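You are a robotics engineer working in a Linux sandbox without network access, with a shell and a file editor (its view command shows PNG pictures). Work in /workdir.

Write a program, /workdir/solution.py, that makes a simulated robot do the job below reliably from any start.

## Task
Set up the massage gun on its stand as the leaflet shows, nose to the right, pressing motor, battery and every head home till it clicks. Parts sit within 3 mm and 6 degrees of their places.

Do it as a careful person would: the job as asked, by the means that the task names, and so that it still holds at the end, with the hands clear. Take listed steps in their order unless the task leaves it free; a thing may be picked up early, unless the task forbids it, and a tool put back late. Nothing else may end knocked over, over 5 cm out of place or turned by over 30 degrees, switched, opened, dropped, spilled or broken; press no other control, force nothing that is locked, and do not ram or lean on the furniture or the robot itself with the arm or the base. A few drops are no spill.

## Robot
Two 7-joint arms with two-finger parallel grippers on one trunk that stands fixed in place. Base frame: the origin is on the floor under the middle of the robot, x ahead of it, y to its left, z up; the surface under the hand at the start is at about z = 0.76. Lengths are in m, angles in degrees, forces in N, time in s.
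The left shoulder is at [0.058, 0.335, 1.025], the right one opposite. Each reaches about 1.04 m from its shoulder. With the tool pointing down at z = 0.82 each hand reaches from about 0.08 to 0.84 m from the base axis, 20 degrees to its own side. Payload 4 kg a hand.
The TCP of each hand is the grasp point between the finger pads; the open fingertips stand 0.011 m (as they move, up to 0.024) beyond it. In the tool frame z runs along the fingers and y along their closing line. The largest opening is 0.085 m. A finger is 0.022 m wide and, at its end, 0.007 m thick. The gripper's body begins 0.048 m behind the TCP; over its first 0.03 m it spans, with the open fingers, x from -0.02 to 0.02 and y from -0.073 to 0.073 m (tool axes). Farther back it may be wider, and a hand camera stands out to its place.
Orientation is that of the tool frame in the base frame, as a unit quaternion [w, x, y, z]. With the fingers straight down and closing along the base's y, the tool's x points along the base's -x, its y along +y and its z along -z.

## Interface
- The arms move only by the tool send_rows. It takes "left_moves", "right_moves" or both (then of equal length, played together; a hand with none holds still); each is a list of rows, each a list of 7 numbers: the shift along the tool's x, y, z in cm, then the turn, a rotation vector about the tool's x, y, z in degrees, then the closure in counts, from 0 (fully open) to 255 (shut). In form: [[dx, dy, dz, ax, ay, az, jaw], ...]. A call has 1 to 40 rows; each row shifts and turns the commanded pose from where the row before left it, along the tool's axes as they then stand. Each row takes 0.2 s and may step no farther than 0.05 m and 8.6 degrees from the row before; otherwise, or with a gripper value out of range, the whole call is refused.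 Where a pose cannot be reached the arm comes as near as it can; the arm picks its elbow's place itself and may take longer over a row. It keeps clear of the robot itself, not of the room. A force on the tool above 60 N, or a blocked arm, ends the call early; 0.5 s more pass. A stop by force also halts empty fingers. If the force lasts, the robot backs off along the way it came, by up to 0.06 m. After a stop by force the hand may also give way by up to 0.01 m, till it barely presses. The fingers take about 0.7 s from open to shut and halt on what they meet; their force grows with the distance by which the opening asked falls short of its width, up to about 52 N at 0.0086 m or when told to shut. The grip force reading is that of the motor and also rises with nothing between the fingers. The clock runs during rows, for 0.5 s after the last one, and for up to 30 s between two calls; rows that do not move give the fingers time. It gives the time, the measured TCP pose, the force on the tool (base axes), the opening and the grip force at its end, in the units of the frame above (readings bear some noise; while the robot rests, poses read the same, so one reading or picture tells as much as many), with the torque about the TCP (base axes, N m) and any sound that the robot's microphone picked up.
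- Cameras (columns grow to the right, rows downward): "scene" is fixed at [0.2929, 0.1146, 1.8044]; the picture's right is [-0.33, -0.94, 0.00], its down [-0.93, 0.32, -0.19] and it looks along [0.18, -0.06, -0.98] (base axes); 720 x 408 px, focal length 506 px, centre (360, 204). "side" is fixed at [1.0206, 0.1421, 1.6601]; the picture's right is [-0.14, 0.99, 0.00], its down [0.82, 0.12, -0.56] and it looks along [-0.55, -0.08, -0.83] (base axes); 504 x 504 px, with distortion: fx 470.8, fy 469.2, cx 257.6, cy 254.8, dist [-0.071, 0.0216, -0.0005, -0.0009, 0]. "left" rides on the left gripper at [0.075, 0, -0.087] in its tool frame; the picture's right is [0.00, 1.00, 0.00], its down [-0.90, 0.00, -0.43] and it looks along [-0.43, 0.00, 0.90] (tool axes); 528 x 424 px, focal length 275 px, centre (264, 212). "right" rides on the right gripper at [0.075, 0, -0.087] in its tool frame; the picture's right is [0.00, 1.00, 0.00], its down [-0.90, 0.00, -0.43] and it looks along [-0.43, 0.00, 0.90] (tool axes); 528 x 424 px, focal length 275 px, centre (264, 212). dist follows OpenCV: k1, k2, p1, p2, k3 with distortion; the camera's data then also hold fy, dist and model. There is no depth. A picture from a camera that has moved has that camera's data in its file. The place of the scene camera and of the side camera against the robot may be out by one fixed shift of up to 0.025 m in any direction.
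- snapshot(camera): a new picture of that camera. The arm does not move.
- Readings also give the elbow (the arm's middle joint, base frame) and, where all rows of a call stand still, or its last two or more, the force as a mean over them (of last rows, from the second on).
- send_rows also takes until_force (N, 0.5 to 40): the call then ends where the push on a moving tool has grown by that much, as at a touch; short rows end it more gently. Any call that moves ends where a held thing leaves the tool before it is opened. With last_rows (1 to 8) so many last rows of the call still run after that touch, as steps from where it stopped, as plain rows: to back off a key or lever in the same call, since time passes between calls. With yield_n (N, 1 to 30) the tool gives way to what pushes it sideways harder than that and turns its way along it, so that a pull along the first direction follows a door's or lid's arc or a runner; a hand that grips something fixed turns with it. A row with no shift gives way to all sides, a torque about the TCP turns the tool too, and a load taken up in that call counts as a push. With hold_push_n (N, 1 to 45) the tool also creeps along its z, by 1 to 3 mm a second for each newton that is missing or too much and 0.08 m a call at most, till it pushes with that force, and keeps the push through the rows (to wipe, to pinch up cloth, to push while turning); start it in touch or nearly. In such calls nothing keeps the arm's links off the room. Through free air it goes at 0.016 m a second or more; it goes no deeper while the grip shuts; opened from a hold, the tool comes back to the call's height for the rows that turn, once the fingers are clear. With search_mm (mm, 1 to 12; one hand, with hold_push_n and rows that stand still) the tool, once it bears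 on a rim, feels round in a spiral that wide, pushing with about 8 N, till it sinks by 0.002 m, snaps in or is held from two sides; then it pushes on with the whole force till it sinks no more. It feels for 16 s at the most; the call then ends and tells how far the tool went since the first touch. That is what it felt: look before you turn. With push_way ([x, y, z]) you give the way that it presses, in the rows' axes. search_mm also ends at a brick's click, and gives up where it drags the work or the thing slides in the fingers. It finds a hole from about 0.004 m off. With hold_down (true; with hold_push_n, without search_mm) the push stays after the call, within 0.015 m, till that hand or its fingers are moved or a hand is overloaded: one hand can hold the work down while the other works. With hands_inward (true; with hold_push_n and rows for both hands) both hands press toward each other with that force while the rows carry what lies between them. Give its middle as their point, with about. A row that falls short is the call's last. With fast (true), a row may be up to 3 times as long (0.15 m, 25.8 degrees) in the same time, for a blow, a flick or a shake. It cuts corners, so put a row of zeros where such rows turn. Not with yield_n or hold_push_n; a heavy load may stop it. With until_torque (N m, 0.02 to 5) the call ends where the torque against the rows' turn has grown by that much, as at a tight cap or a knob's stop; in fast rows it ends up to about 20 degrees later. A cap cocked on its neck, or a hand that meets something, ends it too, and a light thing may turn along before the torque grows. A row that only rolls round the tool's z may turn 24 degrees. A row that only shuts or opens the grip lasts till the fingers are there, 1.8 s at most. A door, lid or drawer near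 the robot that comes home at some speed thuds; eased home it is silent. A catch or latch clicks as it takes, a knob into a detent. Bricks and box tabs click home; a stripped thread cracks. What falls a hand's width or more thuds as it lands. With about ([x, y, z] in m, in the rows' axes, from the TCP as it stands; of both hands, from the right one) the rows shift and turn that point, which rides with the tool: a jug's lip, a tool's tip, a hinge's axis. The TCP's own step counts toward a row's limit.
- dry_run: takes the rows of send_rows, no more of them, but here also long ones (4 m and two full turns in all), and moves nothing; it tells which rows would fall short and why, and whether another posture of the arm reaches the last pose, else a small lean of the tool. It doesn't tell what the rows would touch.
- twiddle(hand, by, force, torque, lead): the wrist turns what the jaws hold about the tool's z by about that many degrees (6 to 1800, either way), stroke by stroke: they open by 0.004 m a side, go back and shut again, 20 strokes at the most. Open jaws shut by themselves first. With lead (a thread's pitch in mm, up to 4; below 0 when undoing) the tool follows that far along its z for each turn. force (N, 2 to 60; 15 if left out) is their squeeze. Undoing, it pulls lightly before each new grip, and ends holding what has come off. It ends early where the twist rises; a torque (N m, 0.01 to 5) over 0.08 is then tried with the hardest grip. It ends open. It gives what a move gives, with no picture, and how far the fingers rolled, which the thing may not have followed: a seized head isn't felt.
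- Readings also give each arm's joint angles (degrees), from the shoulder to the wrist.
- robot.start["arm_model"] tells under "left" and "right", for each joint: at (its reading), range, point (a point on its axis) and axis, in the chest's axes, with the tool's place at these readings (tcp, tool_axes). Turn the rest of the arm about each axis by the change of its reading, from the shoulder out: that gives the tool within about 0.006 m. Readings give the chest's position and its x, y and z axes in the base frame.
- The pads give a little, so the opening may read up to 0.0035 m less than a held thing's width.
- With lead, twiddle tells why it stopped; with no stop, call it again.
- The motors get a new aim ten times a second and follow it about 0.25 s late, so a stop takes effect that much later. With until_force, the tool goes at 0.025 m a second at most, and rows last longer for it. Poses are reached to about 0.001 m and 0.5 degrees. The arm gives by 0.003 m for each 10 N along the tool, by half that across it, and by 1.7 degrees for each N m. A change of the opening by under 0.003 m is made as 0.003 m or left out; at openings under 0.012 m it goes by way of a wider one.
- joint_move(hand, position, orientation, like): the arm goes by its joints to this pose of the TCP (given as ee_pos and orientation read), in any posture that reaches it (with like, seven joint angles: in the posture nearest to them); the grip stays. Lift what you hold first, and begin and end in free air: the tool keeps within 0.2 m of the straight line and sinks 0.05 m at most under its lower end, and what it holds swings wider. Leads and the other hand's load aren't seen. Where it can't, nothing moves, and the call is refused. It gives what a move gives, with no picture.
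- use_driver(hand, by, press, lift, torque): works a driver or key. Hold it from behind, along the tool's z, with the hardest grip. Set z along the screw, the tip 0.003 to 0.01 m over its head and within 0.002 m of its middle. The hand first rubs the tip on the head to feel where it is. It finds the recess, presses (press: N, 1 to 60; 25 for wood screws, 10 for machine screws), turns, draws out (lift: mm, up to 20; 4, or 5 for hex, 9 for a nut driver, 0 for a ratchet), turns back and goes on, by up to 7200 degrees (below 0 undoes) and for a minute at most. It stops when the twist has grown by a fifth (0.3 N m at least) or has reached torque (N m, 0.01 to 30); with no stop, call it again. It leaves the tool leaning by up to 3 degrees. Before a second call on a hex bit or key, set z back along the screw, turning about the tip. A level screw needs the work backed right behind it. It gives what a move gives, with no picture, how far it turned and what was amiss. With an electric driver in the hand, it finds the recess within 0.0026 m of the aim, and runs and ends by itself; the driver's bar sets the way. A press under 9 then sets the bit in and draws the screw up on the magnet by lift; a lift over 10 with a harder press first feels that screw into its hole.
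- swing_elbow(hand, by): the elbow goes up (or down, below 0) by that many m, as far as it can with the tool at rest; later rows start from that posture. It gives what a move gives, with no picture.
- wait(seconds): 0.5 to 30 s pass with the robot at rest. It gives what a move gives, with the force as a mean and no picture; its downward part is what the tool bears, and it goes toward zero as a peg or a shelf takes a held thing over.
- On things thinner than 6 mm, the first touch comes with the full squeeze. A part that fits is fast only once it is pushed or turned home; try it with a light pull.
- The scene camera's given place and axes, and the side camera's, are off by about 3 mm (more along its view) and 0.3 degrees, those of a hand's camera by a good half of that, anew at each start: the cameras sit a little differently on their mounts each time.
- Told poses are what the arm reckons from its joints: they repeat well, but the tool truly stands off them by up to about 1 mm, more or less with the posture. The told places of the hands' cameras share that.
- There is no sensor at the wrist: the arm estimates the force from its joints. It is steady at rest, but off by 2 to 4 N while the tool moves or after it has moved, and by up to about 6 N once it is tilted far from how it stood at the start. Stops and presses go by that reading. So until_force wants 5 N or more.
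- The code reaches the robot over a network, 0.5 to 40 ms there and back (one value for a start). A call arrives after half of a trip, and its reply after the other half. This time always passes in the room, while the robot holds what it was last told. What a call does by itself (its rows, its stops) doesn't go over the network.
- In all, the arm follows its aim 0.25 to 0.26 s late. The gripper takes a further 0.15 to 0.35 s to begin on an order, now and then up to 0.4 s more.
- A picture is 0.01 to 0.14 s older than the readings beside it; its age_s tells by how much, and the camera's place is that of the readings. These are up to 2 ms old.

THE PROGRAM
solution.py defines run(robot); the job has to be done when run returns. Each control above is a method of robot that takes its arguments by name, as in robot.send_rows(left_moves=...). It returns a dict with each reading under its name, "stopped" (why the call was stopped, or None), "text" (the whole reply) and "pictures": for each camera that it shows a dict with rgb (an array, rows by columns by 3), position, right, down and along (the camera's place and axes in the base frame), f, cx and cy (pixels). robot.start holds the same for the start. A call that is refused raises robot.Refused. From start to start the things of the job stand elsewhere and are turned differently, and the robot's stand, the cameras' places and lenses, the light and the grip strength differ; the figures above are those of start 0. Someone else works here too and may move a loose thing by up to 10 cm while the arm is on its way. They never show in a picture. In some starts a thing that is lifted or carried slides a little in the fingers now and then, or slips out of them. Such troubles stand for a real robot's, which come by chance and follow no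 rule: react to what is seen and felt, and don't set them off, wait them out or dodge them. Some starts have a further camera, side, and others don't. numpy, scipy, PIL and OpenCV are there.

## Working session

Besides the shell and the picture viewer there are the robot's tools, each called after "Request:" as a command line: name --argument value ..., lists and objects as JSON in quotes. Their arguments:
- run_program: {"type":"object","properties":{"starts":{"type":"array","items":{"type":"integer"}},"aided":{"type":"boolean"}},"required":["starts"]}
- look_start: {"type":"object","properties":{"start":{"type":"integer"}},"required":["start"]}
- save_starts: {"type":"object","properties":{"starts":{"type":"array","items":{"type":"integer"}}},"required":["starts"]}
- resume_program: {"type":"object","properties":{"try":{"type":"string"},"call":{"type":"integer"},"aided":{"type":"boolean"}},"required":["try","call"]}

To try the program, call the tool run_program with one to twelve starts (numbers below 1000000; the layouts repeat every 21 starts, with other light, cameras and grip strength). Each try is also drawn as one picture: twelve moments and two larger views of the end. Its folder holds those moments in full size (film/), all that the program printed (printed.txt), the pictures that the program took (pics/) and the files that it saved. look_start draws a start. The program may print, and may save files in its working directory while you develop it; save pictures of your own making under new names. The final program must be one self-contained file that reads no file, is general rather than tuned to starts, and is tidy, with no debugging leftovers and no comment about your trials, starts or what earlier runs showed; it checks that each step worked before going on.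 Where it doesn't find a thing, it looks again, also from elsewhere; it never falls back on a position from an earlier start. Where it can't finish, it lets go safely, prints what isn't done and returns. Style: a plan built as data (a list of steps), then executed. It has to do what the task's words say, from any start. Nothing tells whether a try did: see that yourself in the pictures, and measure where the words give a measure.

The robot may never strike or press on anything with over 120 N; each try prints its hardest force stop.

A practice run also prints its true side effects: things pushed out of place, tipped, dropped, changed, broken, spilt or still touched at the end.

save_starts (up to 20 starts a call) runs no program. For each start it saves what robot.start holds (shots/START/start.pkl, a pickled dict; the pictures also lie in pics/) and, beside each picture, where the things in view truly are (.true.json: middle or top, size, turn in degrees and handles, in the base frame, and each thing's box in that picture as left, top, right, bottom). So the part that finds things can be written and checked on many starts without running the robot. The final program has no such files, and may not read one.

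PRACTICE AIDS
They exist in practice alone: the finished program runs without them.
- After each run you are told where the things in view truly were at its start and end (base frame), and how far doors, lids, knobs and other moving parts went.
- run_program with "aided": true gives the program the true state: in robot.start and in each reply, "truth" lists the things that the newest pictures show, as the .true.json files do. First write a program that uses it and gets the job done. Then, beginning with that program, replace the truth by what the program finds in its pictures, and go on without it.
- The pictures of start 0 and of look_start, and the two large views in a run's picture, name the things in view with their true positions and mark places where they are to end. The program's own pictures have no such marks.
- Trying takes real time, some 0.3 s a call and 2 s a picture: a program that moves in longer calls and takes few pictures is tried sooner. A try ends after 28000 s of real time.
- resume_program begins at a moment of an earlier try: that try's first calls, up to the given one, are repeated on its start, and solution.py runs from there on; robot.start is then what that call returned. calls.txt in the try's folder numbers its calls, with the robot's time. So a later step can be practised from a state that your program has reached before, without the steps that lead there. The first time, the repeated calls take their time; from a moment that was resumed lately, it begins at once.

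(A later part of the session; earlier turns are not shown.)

View /workdir/v/a.png

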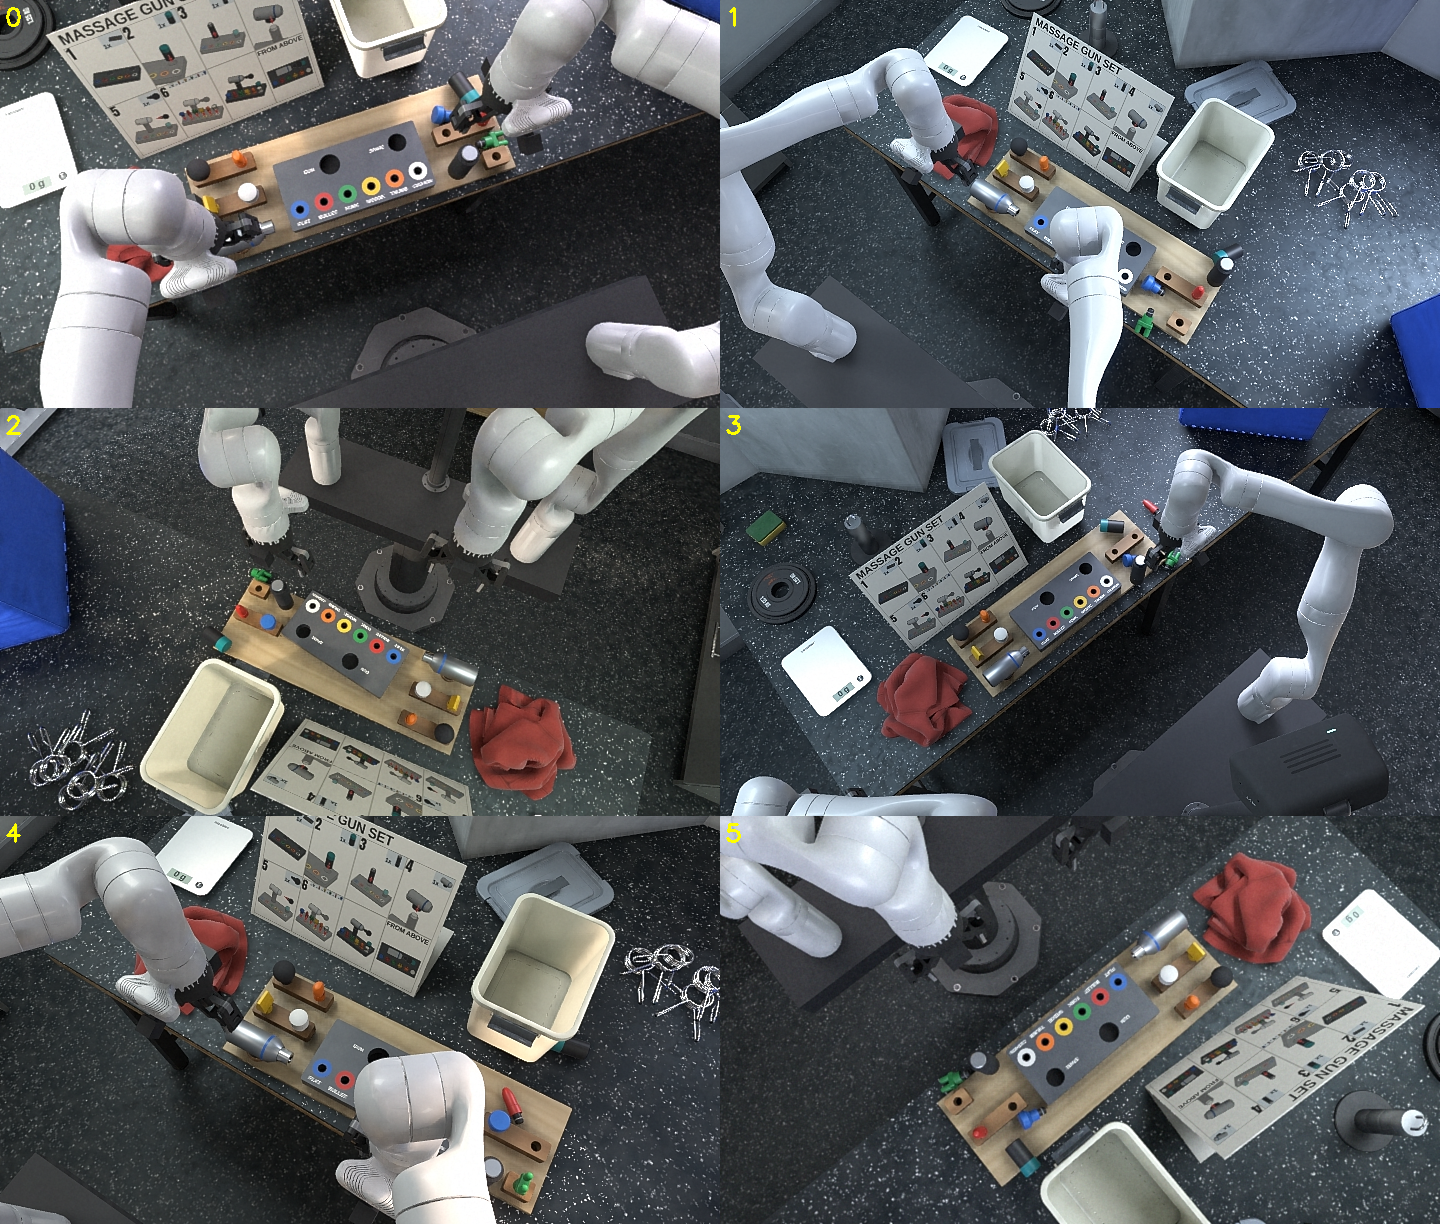

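View /workdir/v/c.png

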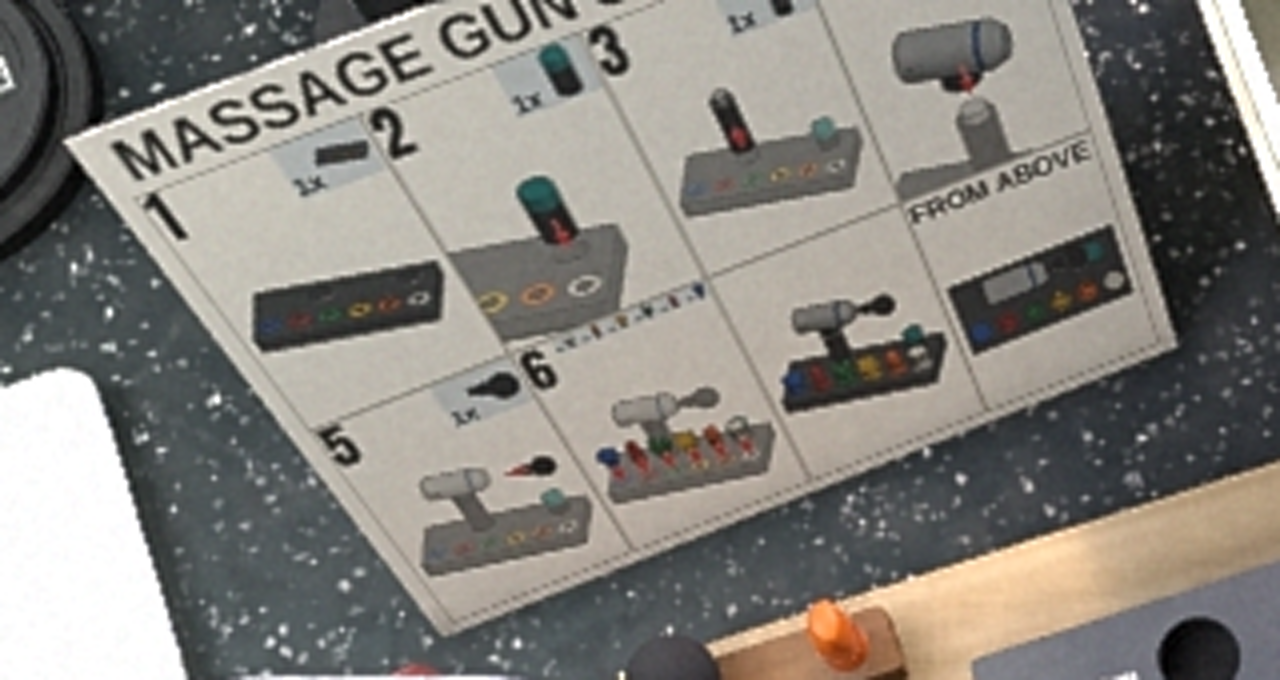

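```bash
cd /workdir; cat > tr.py <<'E'
import json,glob,pickle,numpy as np
def truth(s):
    T={}
    for f in glob.glob(f'shots/{s}/pics/*.true.json'):
        for t in json.load(open(f))['things']:
            T[t['name']]=t
    return T
if __name__=='__main__':
    names=['gun stand','drying board','gun handle','gun motor','spare battery','flat head','bullet head','fork head','wedge head','thumb head','cushion head','ball head','A-marked box']
    for n in names:
        print(n)
        for s in list(range(23)):
            t=truth(s).get(n)
            print('  ',s,None if t is None else (t['centre'],t['yaw'],t['tilt'],t['foot_top_z']))
    alln=set()
    for s in range(40): alln|=set(truth(s))
    print(alln)
E
python3 tr.py
```

```text
gun stand
   0 ([0.552, 0.041, 0.79], -91.0, 0, [0.774, 0.806])
   1 ([0.608, -0.027, 0.79], -89.0, 0, [0.774, 0.806])
   2 ([0.556, -0.028, 0.79], -98.0, 0, [0.774, 0.806])
   3 ([0.618, -0.117, 0.79], -90.0, 0, [0.774, 0.806])
   4 ([0.61, -0.052, 0.79], -88.0, 0, [0.774, 0.806])
   5 ([0.62, -0.015, 0.79], -90.0, 0, [0.774, 0.806])
   6 ([0.658, -0.06, 0.79], -89.0, 0, [0.774, 0.806])
   7 ([0.57, -0.065, 0.79], -90.0, 0, [0.774, 0.806])
   8 ([0.666, 0.035, 0.79], -88.0, 0, [0.774, 0.806])
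   9 ([0.624, 0.091, 0.79], -89.0, 0, [0.774, 0.806])
   10 ([0.665, 0.087, 0.79], 106.0, 0, [0.774, 0.806])
   11 ([0.65, -0.128, 0.79], 100.0, 0, [0.774, 0.806])
   12 ([0.606, -0.007, 0.79], -91.0, 0, [0.774, 0.806])
   13 ([0.571, -0.114, 0.79], -90.0, 0, [0.774, 0.806])
   14 ([0.659, -0.024, 0.79], -91.0, 0, [0.774, 0.806])
   15 ([0.57, 0.085, 0.79], -90.0, 0, [0.774, 0.806])
   16 ([0.617, -0.02, 0.79], -90.0, 0, [0.774, 0.806])
   17 ([0.561, -0.012, 0.79], -91.0, 0, [0.774, 0.806])
   18 ([0.615, -0.091, 0.79], -92.0, 0, [0.774, 0.806])
   19 ([0.666, -0.028, 0.79], -91.0, 0, [0.774, 0.806])
   20 ([0.664, -0.059, 0.79], -93.0, 0, [0.774, 0.806])
   21 ([0.552, 0.041, 0.79], -91.0, 0, [0.774, 0.806])
   22 ([0.608, -0.027, 0.79], -89.0, 0, [0.774, 0.806])
drying board
   0 ([0.576, 0.041, 0.779], -91.0, 0, [0.76, 0.798])
   1 ([0.633, -0.027, 0.779], -89.0, 0, [0.76, 0.798])
   2 ([0.594, -0.013, 0.779], -89.0, 0, [0.76, 0.798])
   3 ([0.643, -0.117, 0.779], -90.0, 0, [0.76, 0.798])
   4 ([0.635, -0.051, 0.779], -88.0, 0, [0.76, 0.798])
   5 ([0.645, -0.015, 0.779], -90.0, 0, [0.76, 0.798])
   6 None
   7 ([0.595, -0.065, 0.779], -90.0, 0, [0.76, 0.798])
   8 None
   9 ([0.649, 0.091, 0.779], -89.0, 0, [0.76, 0.798])
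   10 ([0.697, 0.076, 0.779], -90.0, 0, [0.76, 0.798])
   11 ([0.645, -0.115, 0.779], -90.0, 0, [0.76, 0.798])
   12 ([0.631, -0.008, 0.779], -91.0, 0, [0.76, 0.798])
   13 ([0.596, -0.114, 0.779], -90.0, 0, [0.76, 0.798])
   14 None
   15 ([0.595, 0.085, 0.779], -90.0, 0, [0.76, 0.798])
   16 ([0.642, -0.02, 0.779], -90.0, 0, [0.76, 0.798])
   17 ([0.586, -0.012, 0.779], -91.0, 0, [0.76, 0.798])
   18 ([0.64, -0.092, 0.779], -92.0, 0, [0.76, 0.798])
   19 None
   20 None
   21 ([0.576, 0.041, 0.779], -91.0, 0, [0.76, 0.798])
   22 ([0.633, -0.027, 0.779], -89.0, 0, [0.76, 0.798])
gun handle
   0 ([0.496, -0.168, 0.836], -91.0, 0, [0.774, 0.898])
   1 ([0.709, -0.334, 0.836], 80.0, 0, [0.774, 0.898])
   2 ([0.519, -0.224, 0.836], -89.0, 0, [0.774, 0.898])
   3 ([0.544, -0.325, 0.836], 0.0, 0, [0.774, 0.898])
   4 ([0.544, -0.278, 0.836], -92.0, 0, [0.774, 0.898])
   5 ([0.545, -0.211, 0.836], 38.0, 0, [0.774, 0.898])
   6 ([0.616, -0.296, 0.836], -90.0, 0, [0.774, 0.898])
   7 ([0.517, -0.275, 0.836], -90.0, 0, [0.774, 0.898])
   8 ([0.595, -0.164, 0.836], -159.0, 0, [0.774, 0.898])
   9 ([0.551, -0.114, 0.836], 38.0, 0, [0.774, 0.898])
   10 ([0.598, -0.117, 0.836], 10.0, 0, [0.774, 0.898])
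   11 ([0.567, -0.325, 0.836], -90.0, 0, [0.774, 0.898])
   12 ([0.533, -0.246, 0.836], 33.0, 0, [0.774, 0.898])
   13 ([0.503, -0.304, 0.836], -17.0, 0, [0.774, 0.898])
   14 ([0.591, -0.215, 0.836], -165.0, 0, [0.774, 0.898])
   15 ([0.51, -0.138, 0.836], 172.0, 0, [0.774, 0.898])
   16 ([0.56, -0.24, 0.836], 95.0, 0, [0.774, 0.898])
   17 ([0.638, -0.338, 0.836], 135.0, 0, [0.774, 0.898])
   18 ([0.555, -0.299, 0.836], -92.0, 0, [0.774, 0.898])
   19 ([0.61, -0.257, 0.836], -16.0, 0, [0.774, 0.898])
   20 ([0.608, -0.295, 0.836], -133.0, 0, [0.774, 0.898])
   21 ([0.496, -0.168, 0.836], -91.0, 0, [0.774, 0.898])
   22 ([0.709, -0.334, 0.836], 80.0, 0, [0.774, 0.898])
gun motor
   0 ([0.502, 0.301, 0.819], -91.0, 0, [0.786, 0.852])
   1 ([0.549, 0.23, 0.819], -89.0, 0, [0.786, 0.852])
   2 ([0.513, 0.245, 0.819], -89.0, 0, [0.786, 0.852])
   3 ([0.564, 0.142, 0.819], -90.0, 0, [0.786, 0.852])
   4 ([0.546, 0.205, 0.819], -88.0, 0, [0.786, 0.852])
   5 ([0.567, 0.244, 0.819], -90.0, 0, [0.786, 0.852])
   6 ([0.598, 0.197, 0.819], -89.0, 0, [0.786, 0.852])
   7 ([0.517, 0.194, 0.819], -90.0, 0, [0.786, 0.852])
   8 ([0.606, 0.292, 0.819], -88.0, 0, [0.786, 0.852])
   9 ([0.565, 0.348, 0.819], -89.0, 0, [0.786, 0.852])
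   10 ([0.62, 0.336, 0.819], -90.0, 0, [0.786, 0.852])
   11 ([0.567, 0.144, 0.819], -90.0, 0, [0.786, 0.852])
   12 ([0.557, 0.253, 0.819], -91.0, 0, [0.786, 0.852])
   13 ([0.52, 0.145, 0.819], -90.0, 0, [0.786, 0.852])
   14 ([0.609, 0.236, 0.819], -91.0, 0, [0.786, 0.852])
   15 ([0.517, 0.344, 0.819], -90.0, 0, [0.786, 0.852])
   16 ([0.564, 0.239, 0.819], -90.0, 0, [0.786, 0.852])
   17 ([0.512, 0.248, 0.819], -91.0, 0, [0.786, 0.852])
   18 ([0.571, 0.169, 0.819], -92.0, 0, [0.786, 0.852])
   19 ([0.617, 0.232, 0.819], -91.0, 0, [0.786, 0.852])
   20 ([0.623, 0.202, 0.819], -93.0, 0, [0.786, 0.852])
   21 ([0.502, 0.301, 0.819], -91.0, 0, [0.786, 0.852])
   22 ([0.549, 0.23, 0.819], -89.0, 0, [0.786, 0.852])
spare battery
   0 ([0.652, -0.242, 0.793], 103.0, 90, [0.771, 0.815])
   1 ([0.776, -0.328, 0.786], -32.0, 77, [0.759, 0.814])
   2 ([0.686, -0.334, 0.793], -119.0, 90, [0.774, 0.812])
   3 ([0.717, -0.379, 0.793], 135.0, 90, [0.771, 0.815])
   4 ([0.874, -0.32, 0.779], -170.0, 90, [0.752, 0.806])
   5 ([0.737, -0.273, 0.793], 88.0, 90, [0.774, 0.812])
   6 ([0.81, -0.379, 0.79], -20.0, 68, [0.756, 0.825])
   7 ([0.755, -0.388, 0.779], -23.0, 90, [0.758, 0.8])
   8 ([0.918, -0.296, 0.779], 175.0, 90, [0.755, 0.803])
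   9 ([0.717, -0.208, 0.793], -40.0, 90, [0.772, 0.814])
   10 ([0.772, -0.206, 0.793], 85.0, 90, [0.771, 0.815])
   11 ([0.74, -0.385, 0.793], -87.0, 90, [0.774, 0.812])
   12 ([0.716, -0.335, 0.793], 61.0, 90, [0.771, 0.815])
   13 ([0.667, -0.364, 0.81], -90.0, 0, [0.774, 0.846])
   14 ([0.776, -0.293, 0.793], -142.0, 90, [0.774, 0.812])
   15 ([0.667, -0.165, 0.81], -90.0, 0, [0.774, 0.846])
   16 ([0.841, -0.365, 0.779], 156.0, 90, [0.752, 0.806])
   17 ([0.668, -0.261, 0.793], -151.0, 90, [0.774, 0.812])
   18 ([0.711, -0.369, 0.793], -152.0, 90, [0.771, 0.815])
   19 ([0.747, -0.269, 0.793], -161.0, 90, [0.774, 0.812])
   20 ([0.766, -0.335, 0.793], 164.0, 90, [0.771, 0.815])
   21 ([0.652, -0.242, 0.793], 103.0, 90, [0.771, 0.815])
   22 ([0.776, -0.328, 0.786], -32.0, 77, [0.759, 0.814])
flat head
   0 ([0.61, -0.186, 0.789], -60.0, 75, [0.758, 0.819])
   1 ([0.6, -0.225, 0.788], -117.0, 75, [0.76, 0.817])
   2 ([0.597, -0.223, 0.808], 1.0, 0, [0.78, 0.836])
   3 ([0.593, -0.355, 0.788], -143.0, 75, [0.76, 0.817])
   4 ([0.644, -0.261, 0.808], 2.0, 0, [0.78, 0.836])
   5 ([0.686, -0.206, 0.789], 100.0, 75, [0.761, 0.816])
   6 ([0.732, -0.263, 0.789], -35.0, 75, [0.756, 0.821])
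   7 ([0.595, -0.275, 0.808], 0.0, 0, [0.78, 0.836])
   8 ([0.752, -0.156, 0.789], -15.0, 75, [0.761, 0.816])
   9 ([0.612, -0.108, 0.789], -85.0, 75, [0.761, 0.816])
   10 ([0.732, -0.139, 0.789], -126.0, 75, [0.761, 0.816])
   11 ([0.645, -0.325, 0.808], 0.0, 0, [0.78, 0.836])
   12 ([0.683, -0.227, 0.788], 103.0, 75, [0.755, 0.822])
   13 ([0.596, -0.324, 0.808], 0.0, 0, [0.78, 0.836])
   14 ([0.682, -0.234, 0.808], -1.0, 0, [0.78, 0.836])
   15 ([0.595, -0.125, 0.808], 0.0, 0, [0.78, 0.836])
   16 ([0.642, -0.23, 0.808], 0.0, 0, [0.78, 0.836])
   17 ([0.582, -0.222, 0.808], -1.0, 0, [0.78, 0.836])
   18 ([0.678, -0.294, 0.788], 45.0, 75, [0.76, 0.817])
   19 ([0.687, -0.238, 0.808], -1.0, 0, [0.78, 0.836])
   20 ([0.728, -0.262, 0.789], -31.0, 75, [0.756, 0.822])
   21 ([0.61, -0.186, 0.789], -60.0, 75, [0.758, 0.819])
   22 ([0.6, -0.225, 0.788], -117.0, 75, [0.76, 0.817])
bullet head
   0 ([0.573, -0.249, 0.817], -1.0, 0, [0.78, 0.854])
   1 ([0.64, -0.317, 0.817], 1.0, 0, [0.78, 0.854])
   2 ([0.598, -0.303, 0.817], 1.0, 0, [0.78, 0.854])
   3 ([0.696, -0.527, 0.772], -84.0, 92, [0.754, 0.789])
   4 ([0.7, -0.272, 0.786], 48.0, 92, [0.772, 0.799])
   5 ([0.645, -0.305, 0.817], 0.0, 0, [0.78, 0.854])
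   6 ([0.738, -0.312, 0.786], 136.0, 92, [0.77, 0.801])
   7 ([0.595, -0.355, 0.817], 0.0, 0, [0.78, 0.854])
   8 ([0.614, -0.389, 0.772], 79.0, 92, [0.757, 0.787])
   9 ([0.604, -0.181, 0.803], 124.0, 50, [0.766, 0.839])
   10 ([0.654, -0.176, 0.786], 162.0, 92, [0.77, 0.801])
   11 ([0.645, -0.405, 0.817], 0.0, 0, [0.78, 0.854])
   12 ([0.627, -0.297, 0.817], -1.0, 0, [0.78, 0.854])
   13 ([0.579, -0.539, 0.772], 46.0, 92, [0.753, 0.79])
   14 ([0.727, -0.324, 0.786], -124.0, 92, [0.772, 0.799])
   15 ([0.648, -0.232, 0.786], 161.0, 92, [0.772, 0.799])
   16 ([0.642, -0.31, 0.817], 0.0, 0, [0.78, 0.854])
   17 ([0.542, -0.308, 0.786], -95.0, 92, [0.772, 0.799])
   18 ([0.54, -0.506, 0.772], -129.0, 92, [0.753, 0.79])
   19 ([0.723, -0.329, 0.786], -100.0, 92, [0.772, 0.799])
   20 ([0.675, -0.35, 0.817], -3.0, 0, [0.78, 0.854])
   21 ([0.573, -0.249, 0.817], -1.0, 0, [0.78, 0.854])
   22 ([0.64, -0.317, 0.817], 1.0, 0, [0.78, 0.854])
fork head
   0 ([0.529, -0.255, 0.785], -1.0, 100, [0.767, 0.803])
   1 ([0.519, -0.254, 0.782], -80.0, 123, [0.752, 0.811])
   2 ([0.474, -0.335, 0.777], -179.0, 90, [0.757, 0.796])
   3 ([0.522, -0.445, 0.777], 29.0, 75, [0.748, 0.805])
   4 ([0.567, -0.344, 0.815], 2.0, 0, [0.78, 0.851])
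   5 ([0.521, -0.286, 0.778], -21.0, 102, [0.752, 0.804])
   6 ([0.647, -0.356, 0.785], 7.0, 100, [0.767, 0.803])
   7 ([0.473, -0.398, 0.777], -167.0, 74, [0.748, 0.806])
   8 ([0.619, -0.257, 0.815], 2.0, 0, [0.78, 0.851])
   9 ([0.611, -0.244, 0.783], -4.0, 124, [0.752, 0.813])
   10 ([0.566, -0.213, 0.775], 158.0, 78, [0.75, 0.8])
   11 ([0.565, -0.405, 0.815], 0.0, 0, [0.78, 0.851])
   12 ([0.578, -0.339, 0.783], -22.0, 120, [0.751, 0.815])
   13 ([0.463, -0.367, 0.774], -81.0, 111, [0.749, 0.799])
   14 ([0.643, -0.308, 0.785], -171.0, 100, [0.767, 0.803])
   15 ([0.515, -0.205, 0.815], 0.0, 0, [0.78, 0.851])
   16 ([0.519, -0.334, 0.777], -174.0, 90, [0.757, 0.796])
   17 ([0.504, -0.38, 0.771], -12.0, 100, [0.753, 0.789])
   18 ([0.55, -0.379, 0.815], -2.0, 0, [0.78, 0.851])
   19 ([0.557, -0.328, 0.771], 177.0, 100, [0.753, 0.789])
   20 ([0.608, -0.426, 0.771], 167.0, 100, [0.753, 0.789])
   21 ([0.529, -0.255, 0.785], -1.0, 100, [0.767, 0.803])
   22 ([0.519, -0.254, 0.782], -80.0, 123, [0.752, 0.811])
wedge head
   0 ([0.58, 0.331, 0.814], -1.0, 0, [0.78, 0.848])
   1 ([0.626, 0.263, 0.814], 1.0, 0, [0.78, 0.848])
   2 ([0.59, 0.277, 0.814], 1.0, 0, [0.78, 0.848])
   3 ([0.641, 0.173, 0.814], 0.0, 0, [0.78, 0.848])
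   4 ([0.623, 0.239, 0.814], 2.0, 0, [0.78, 0.848])
   5 ([0.645, 0.275, 0.814], 0.0, 0, [0.78, 0.848])
   6 ([0.675, 0.23, 0.814], 1.0, 0, [0.78, 0.848])
   7 ([0.595, 0.225, 0.814], 0.0, 0, [0.78, 0.848])
   8 ([0.683, 0.325, 0.814], 2.0, 0, [0.78, 0.848])
   9 ([0.642, 0.381, 0.814], 1.0, 0, [0.78, 0.848])
   10 ([0.698, 0.366, 0.814], 0.0, 0, [0.78, 0.848])
   11 ([0.645, 0.175, 0.814], 0.0, 0, [0.78, 0.848])
   12 ([0.636, 0.282, 0.814], -1.0, 0, [0.78, 0.848])
   13 ([0.598, 0.176, 0.814], 0.0, 0, [0.78, 0.848])
   14 ([0.688, 0.266, 0.814], -1.0, 0, [0.78, 0.848])
   15 ([0.595, 0.375, 0.814], 0.0, 0, [0.78, 0.848])
   16 ([0.642, 0.27, 0.814], 0.0, 0, [0.78, 0.848])
   17 ([0.591, 0.278, 0.814], -1.0, 0, [0.78, 0.848])
   18 ([0.65, 0.198, 0.814], -2.0, 0, [0.78, 0.848])
   19 ([0.695, 0.261, 0.814], -1.0, 0, [0.78, 0.848])
   20 ([0.702, 0.23, 0.814], -3.0, 0, [0.78, 0.848])
   21 ([0.58, 0.331, 0.814], -1.0, 0, [0.78, 0.848])
   22 ([0.626, 0.263, 0.814], 1.0, 0, [0.78, 0.848])
thumb head
   0 ([0.654, 0.25, 0.814], -1.0, 0, [0.78, 0.848])
   1 ([0.703, 0.185, 0.814], 1.0, 0, [0.78, 0.848])
   2 ([0.666, 0.198, 0.814], 1.0, 0, [0.78, 0.848])
   3 ([0.717, 0.094, 0.814], 0.0, 0, [0.78, 0.848])
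   4 ([0.701, 0.162, 0.814], 2.0, 0, [0.78, 0.848])
   5 ([0.72, 0.195, 0.814], 0.0, 0, [0.78, 0.848])
   6 ([0.752, 0.152, 0.814], 1.0, 0, [0.78, 0.848])
   7 ([0.67, 0.145, 0.814], 0.0, 0, [0.78, 0.848])
   8 ([0.76, 0.247, 0.814], 2.0, 0, [0.78, 0.848])
   9 ([0.719, 0.303, 0.814], 1.0, 0, [0.78, 0.848])
   10 ([0.773, 0.286, 0.814], 0.0, 0, [0.78, 0.848])
   11 ([0.72, 0.095, 0.814], 0.0, 0, [0.78, 0.848])
   12 ([0.71, 0.201, 0.814], -1.0, 0, [0.78, 0.848])
   13 ([0.672, 0.096, 0.814], 0.0, 0, [0.78, 0.848])
   14 ([0.762, 0.185, 0.814], -1.0, 0, [0.78, 0.848])
   15 ([0.67, 0.295, 0.814], 0.0, 0, [0.78, 0.848])
   16 ([0.717, 0.19, 0.814], 0.0, 0, [0.78, 0.848])
   17 ([0.664, 0.197, 0.814], -1.0, 0, [0.78, 0.848])
   18 ([0.722, 0.115, 0.814], -2.0, 0, [0.78, 0.848])
   19 ([0.769, 0.18, 0.814], -1.0, 0, [0.78, 0.848])
   20 ([0.773, 0.146, 0.814], -3.0, 0, [0.78, 0.848])
   21 ([0.654, 0.25, 0.814], -1.0, 0, [0.78, 0.848])
   22 ([0.703, 0.185, 0.814], 1.0, 0, [0.78, 0.848])
cushion head
   0 ([0.579, 0.251, 0.812], -1.0, 0, [0.78, 0.844])
   1 ([0.628, 0.183, 0.812], 1.0, 0, [0.78, 0.844])
   2 ([0.591, 0.197, 0.812], 1.0, 0, [0.78, 0.844])
   3 ([0.642, 0.093, 0.812], 0.0, 0, [0.78, 0.844])
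   4 ([0.626, 0.159, 0.812], 2.0, 0, [0.78, 0.844])
   5 ([0.645, 0.195, 0.812], 0.0, 0, [0.78, 0.844])
   6 ([0.677, 0.15, 0.812], 1.0, 0, [0.78, 0.844])
   7 ([0.595, 0.145, 0.812], 0.0, 0, [0.78, 0.844])
   8 ([0.685, 0.245, 0.812], 2.0, 0, [0.78, 0.844])
   9 ([0.644, 0.301, 0.812], 1.0, 0, [0.78, 0.844])
   10 ([0.698, 0.286, 0.812], 0.0, 0, [0.78, 0.844])
   11 ([0.645, 0.095, 0.812], 0.0, 0, [0.78, 0.844])
   12 ([0.635, 0.202, 0.812], -1.0, 0, [0.78, 0.844])
   13 ([0.597, 0.096, 0.812], 0.0, 0, [0.78, 0.844])
   14 ([0.687, 0.186, 0.812], -1.0, 0, [0.78, 0.844])
   15 ([0.595, 0.295, 0.812], 0.0, 0, [0.78, 0.844])
   16 ([0.642, 0.19, 0.812], 0.0, 0, [0.78, 0.844])
   17 ([0.589, 0.198, 0.812], -1.0, 0, [0.78, 0.844])
   18 ([0.647, 0.118, 0.812], -2.0, 0, [0.78, 0.844])
   19 ([0.694, 0.181, 0.812], -1.0, 0, [0.78, 0.844])
   20 ([0.698, 0.15, 0.812], -3.0, 0, [0.78, 0.844])
   21 ([0.579, 0.251, 0.812], -1.0, 0, [0.78, 0.844])
   22 ([0.628, 0.183, 0.812], 1.0, 0, [0.78, 0.844])
ball head
   0 ([0.655, 0.33, 0.818], -1.0, 0, [0.78, 0.856])
   1 ([0.701, 0.265, 0.818], 1.0, 0, [0.78, 0.856])
   2 ([0.665, 0.278, 0.818], 1.0, 0, [0.78, 0.856])
   3 ([0.716, 0.174, 0.818], 0.0, 0, [0.78, 0.856])
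   4 ([0.697, 0.242, 0.818], 2.0, 0, [0.78, 0.856])
   5 ([0.72, 0.275, 0.818], 0.0, 0, [0.78, 0.856])
   6 ([0.75, 0.232, 0.818], 1.0, 0, [0.78, 0.856])
   7 ([0.67, 0.225, 0.818], 0.0, 0, [0.78, 0.856])
   8 ([0.758, 0.327, 0.818], 2.0, 0, [0.78, 0.856])
   9 ([0.717, 0.383, 0.818], 1.0, 0, [0.78, 0.856])
   10 ([0.773, 0.366, 0.818], 0.0, 0, [0.78, 0.856])
   11 ([0.72, 0.175, 0.818], 0.0, 0, [0.78, 0.856])
   12 ([0.711, 0.281, 0.818], -1.0, 0, [0.78, 0.856])
   13 ([0.673, 0.176, 0.818], 0.0, 0, [0.78, 0.856])
   14 ([0.763, 0.265, 0.818], -1.0, 0, [0.78, 0.856])
   15 ([0.67, 0.375, 0.818], 0.0, 0, [0.78, 0.856])
   16 ([0.717, 0.27, 0.818], 0.0, 0, [0.78, 0.856])
   17 ([0.666, 0.277, 0.818], -1.0, 0, [0.78, 0.856])
   18 ([0.725, 0.195, 0.818], -2.0, 0, [0.78, 0.856])
   19 ([0.77, 0.26, 0.818], -1.0, 0, [0.78, 0.856])
   20 ([0.777, 0.226, 0.818], -3.0, 0, [0.78, 0.856])
   21 ([0.655, 0.33, 0.818], -1.0, 0, [0.78, 0.856])
   22 ([0.701, 0.265, 0.818], 1.0, 0, [0.78, 0.856])
A-marked box
   0 ([0.873, -0.124, 0.848], 0.0, 0, [0.76, 0.937])
   1 None
   2 ([0.873, -0.174, 0.848], 0.0, 0, [0.76, 0.937])
   3 None
   4 None
   5 None
   6 None
   7 None
   8 None
   9 None
   10 None
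   11 None
   12 None
   13 None
   14 None
   15 None
   16 None
   17 None
   18 None
   19 None
   20 None
   21 None
   22 None
{'bullet head', 'A-marked box front latch', 'cushion head', 'grey latch tongue', 'A-marked box', 'gun motor', 'wedge head', 'ball head', 'flat head', 'thumb head', 'drying board', 'red gym shorts', 'gun stand', 'spare battery', 'fork head', 'gun handle', 'massage gun leaflet'}
```

View /workdir/v/b.png

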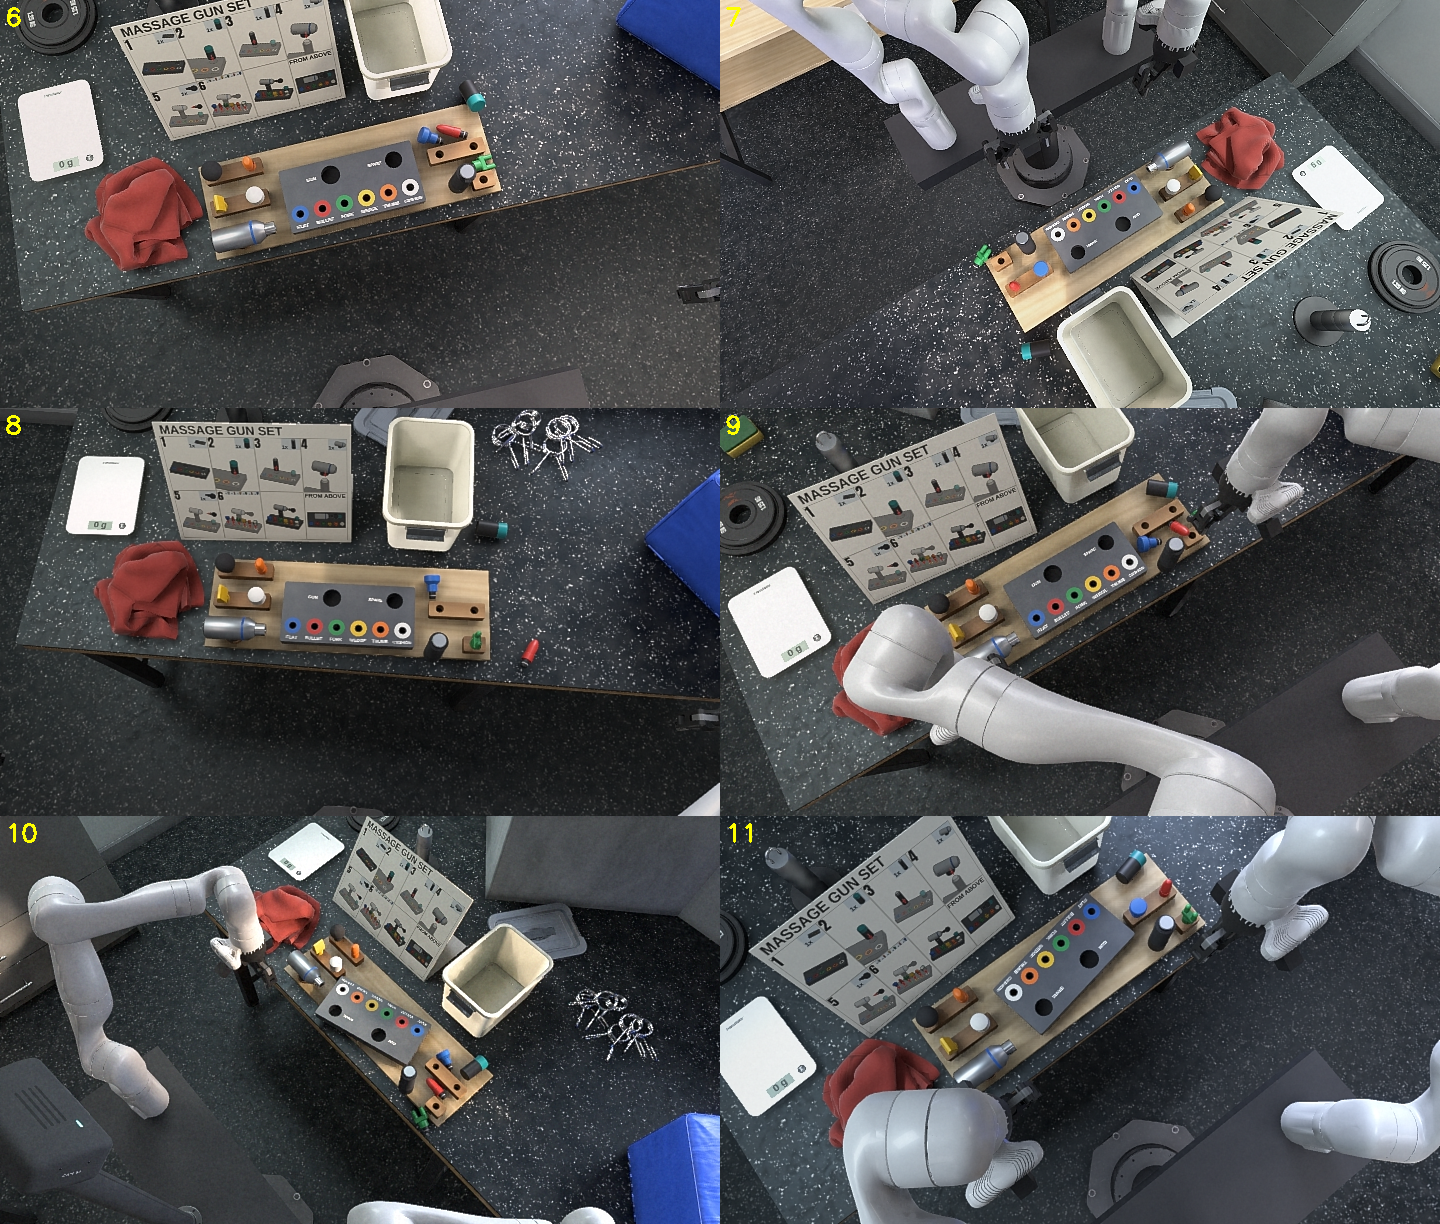

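Request:
look_start --start 11

```text
time_s: 0.0
left_ee_pos: [0.4379, 0.1368, 1.124]
left_orientation: [0.0, 0.001, 1.0, 0.001]
left_contact_force: [0.0, 0.0, 0.0]
left_moment: [0.0, 0.0, 0.0]
left_width: 0.0852
left_gripper_force: 0.1
left_joint angles: [7.5, 17.4, -28.4, 73.5, 8.3, 91.1, 145.5]
left_elbow: [0.183, 0.3201, 1.427]
right_ee_pos: [0.4535, -0.2998, 1.1003]
right_orientation: [0.001, 0.001, 1.0, 0.0]
right_contact_force: [0.0, 0.0, 0.0]
right_moment: [0.0, 0.0, 0.0]
right_width: 0.0852
right_gripper_force: 0.1
right_joint angles: [-45.1, 31.4, -84.4, 82.4, 31.4, 93.4, 143.7]
right_elbow: [0.203, -0.4889, 1.3869]
chest position: [0.0, -0.0001, 1.0248]
chest axes: [[1.0, -0.0002, 0.0], [0.0002, 1.0, 0.0], [0.0, 0.0, 1.0]]
pictures: runs/003_start11/pics/000_scene.png, runs/003_start11/pics/000_right.png, runs/003_start11/pics/000_left.png, runs/003_start11/pics/000_side.png
```

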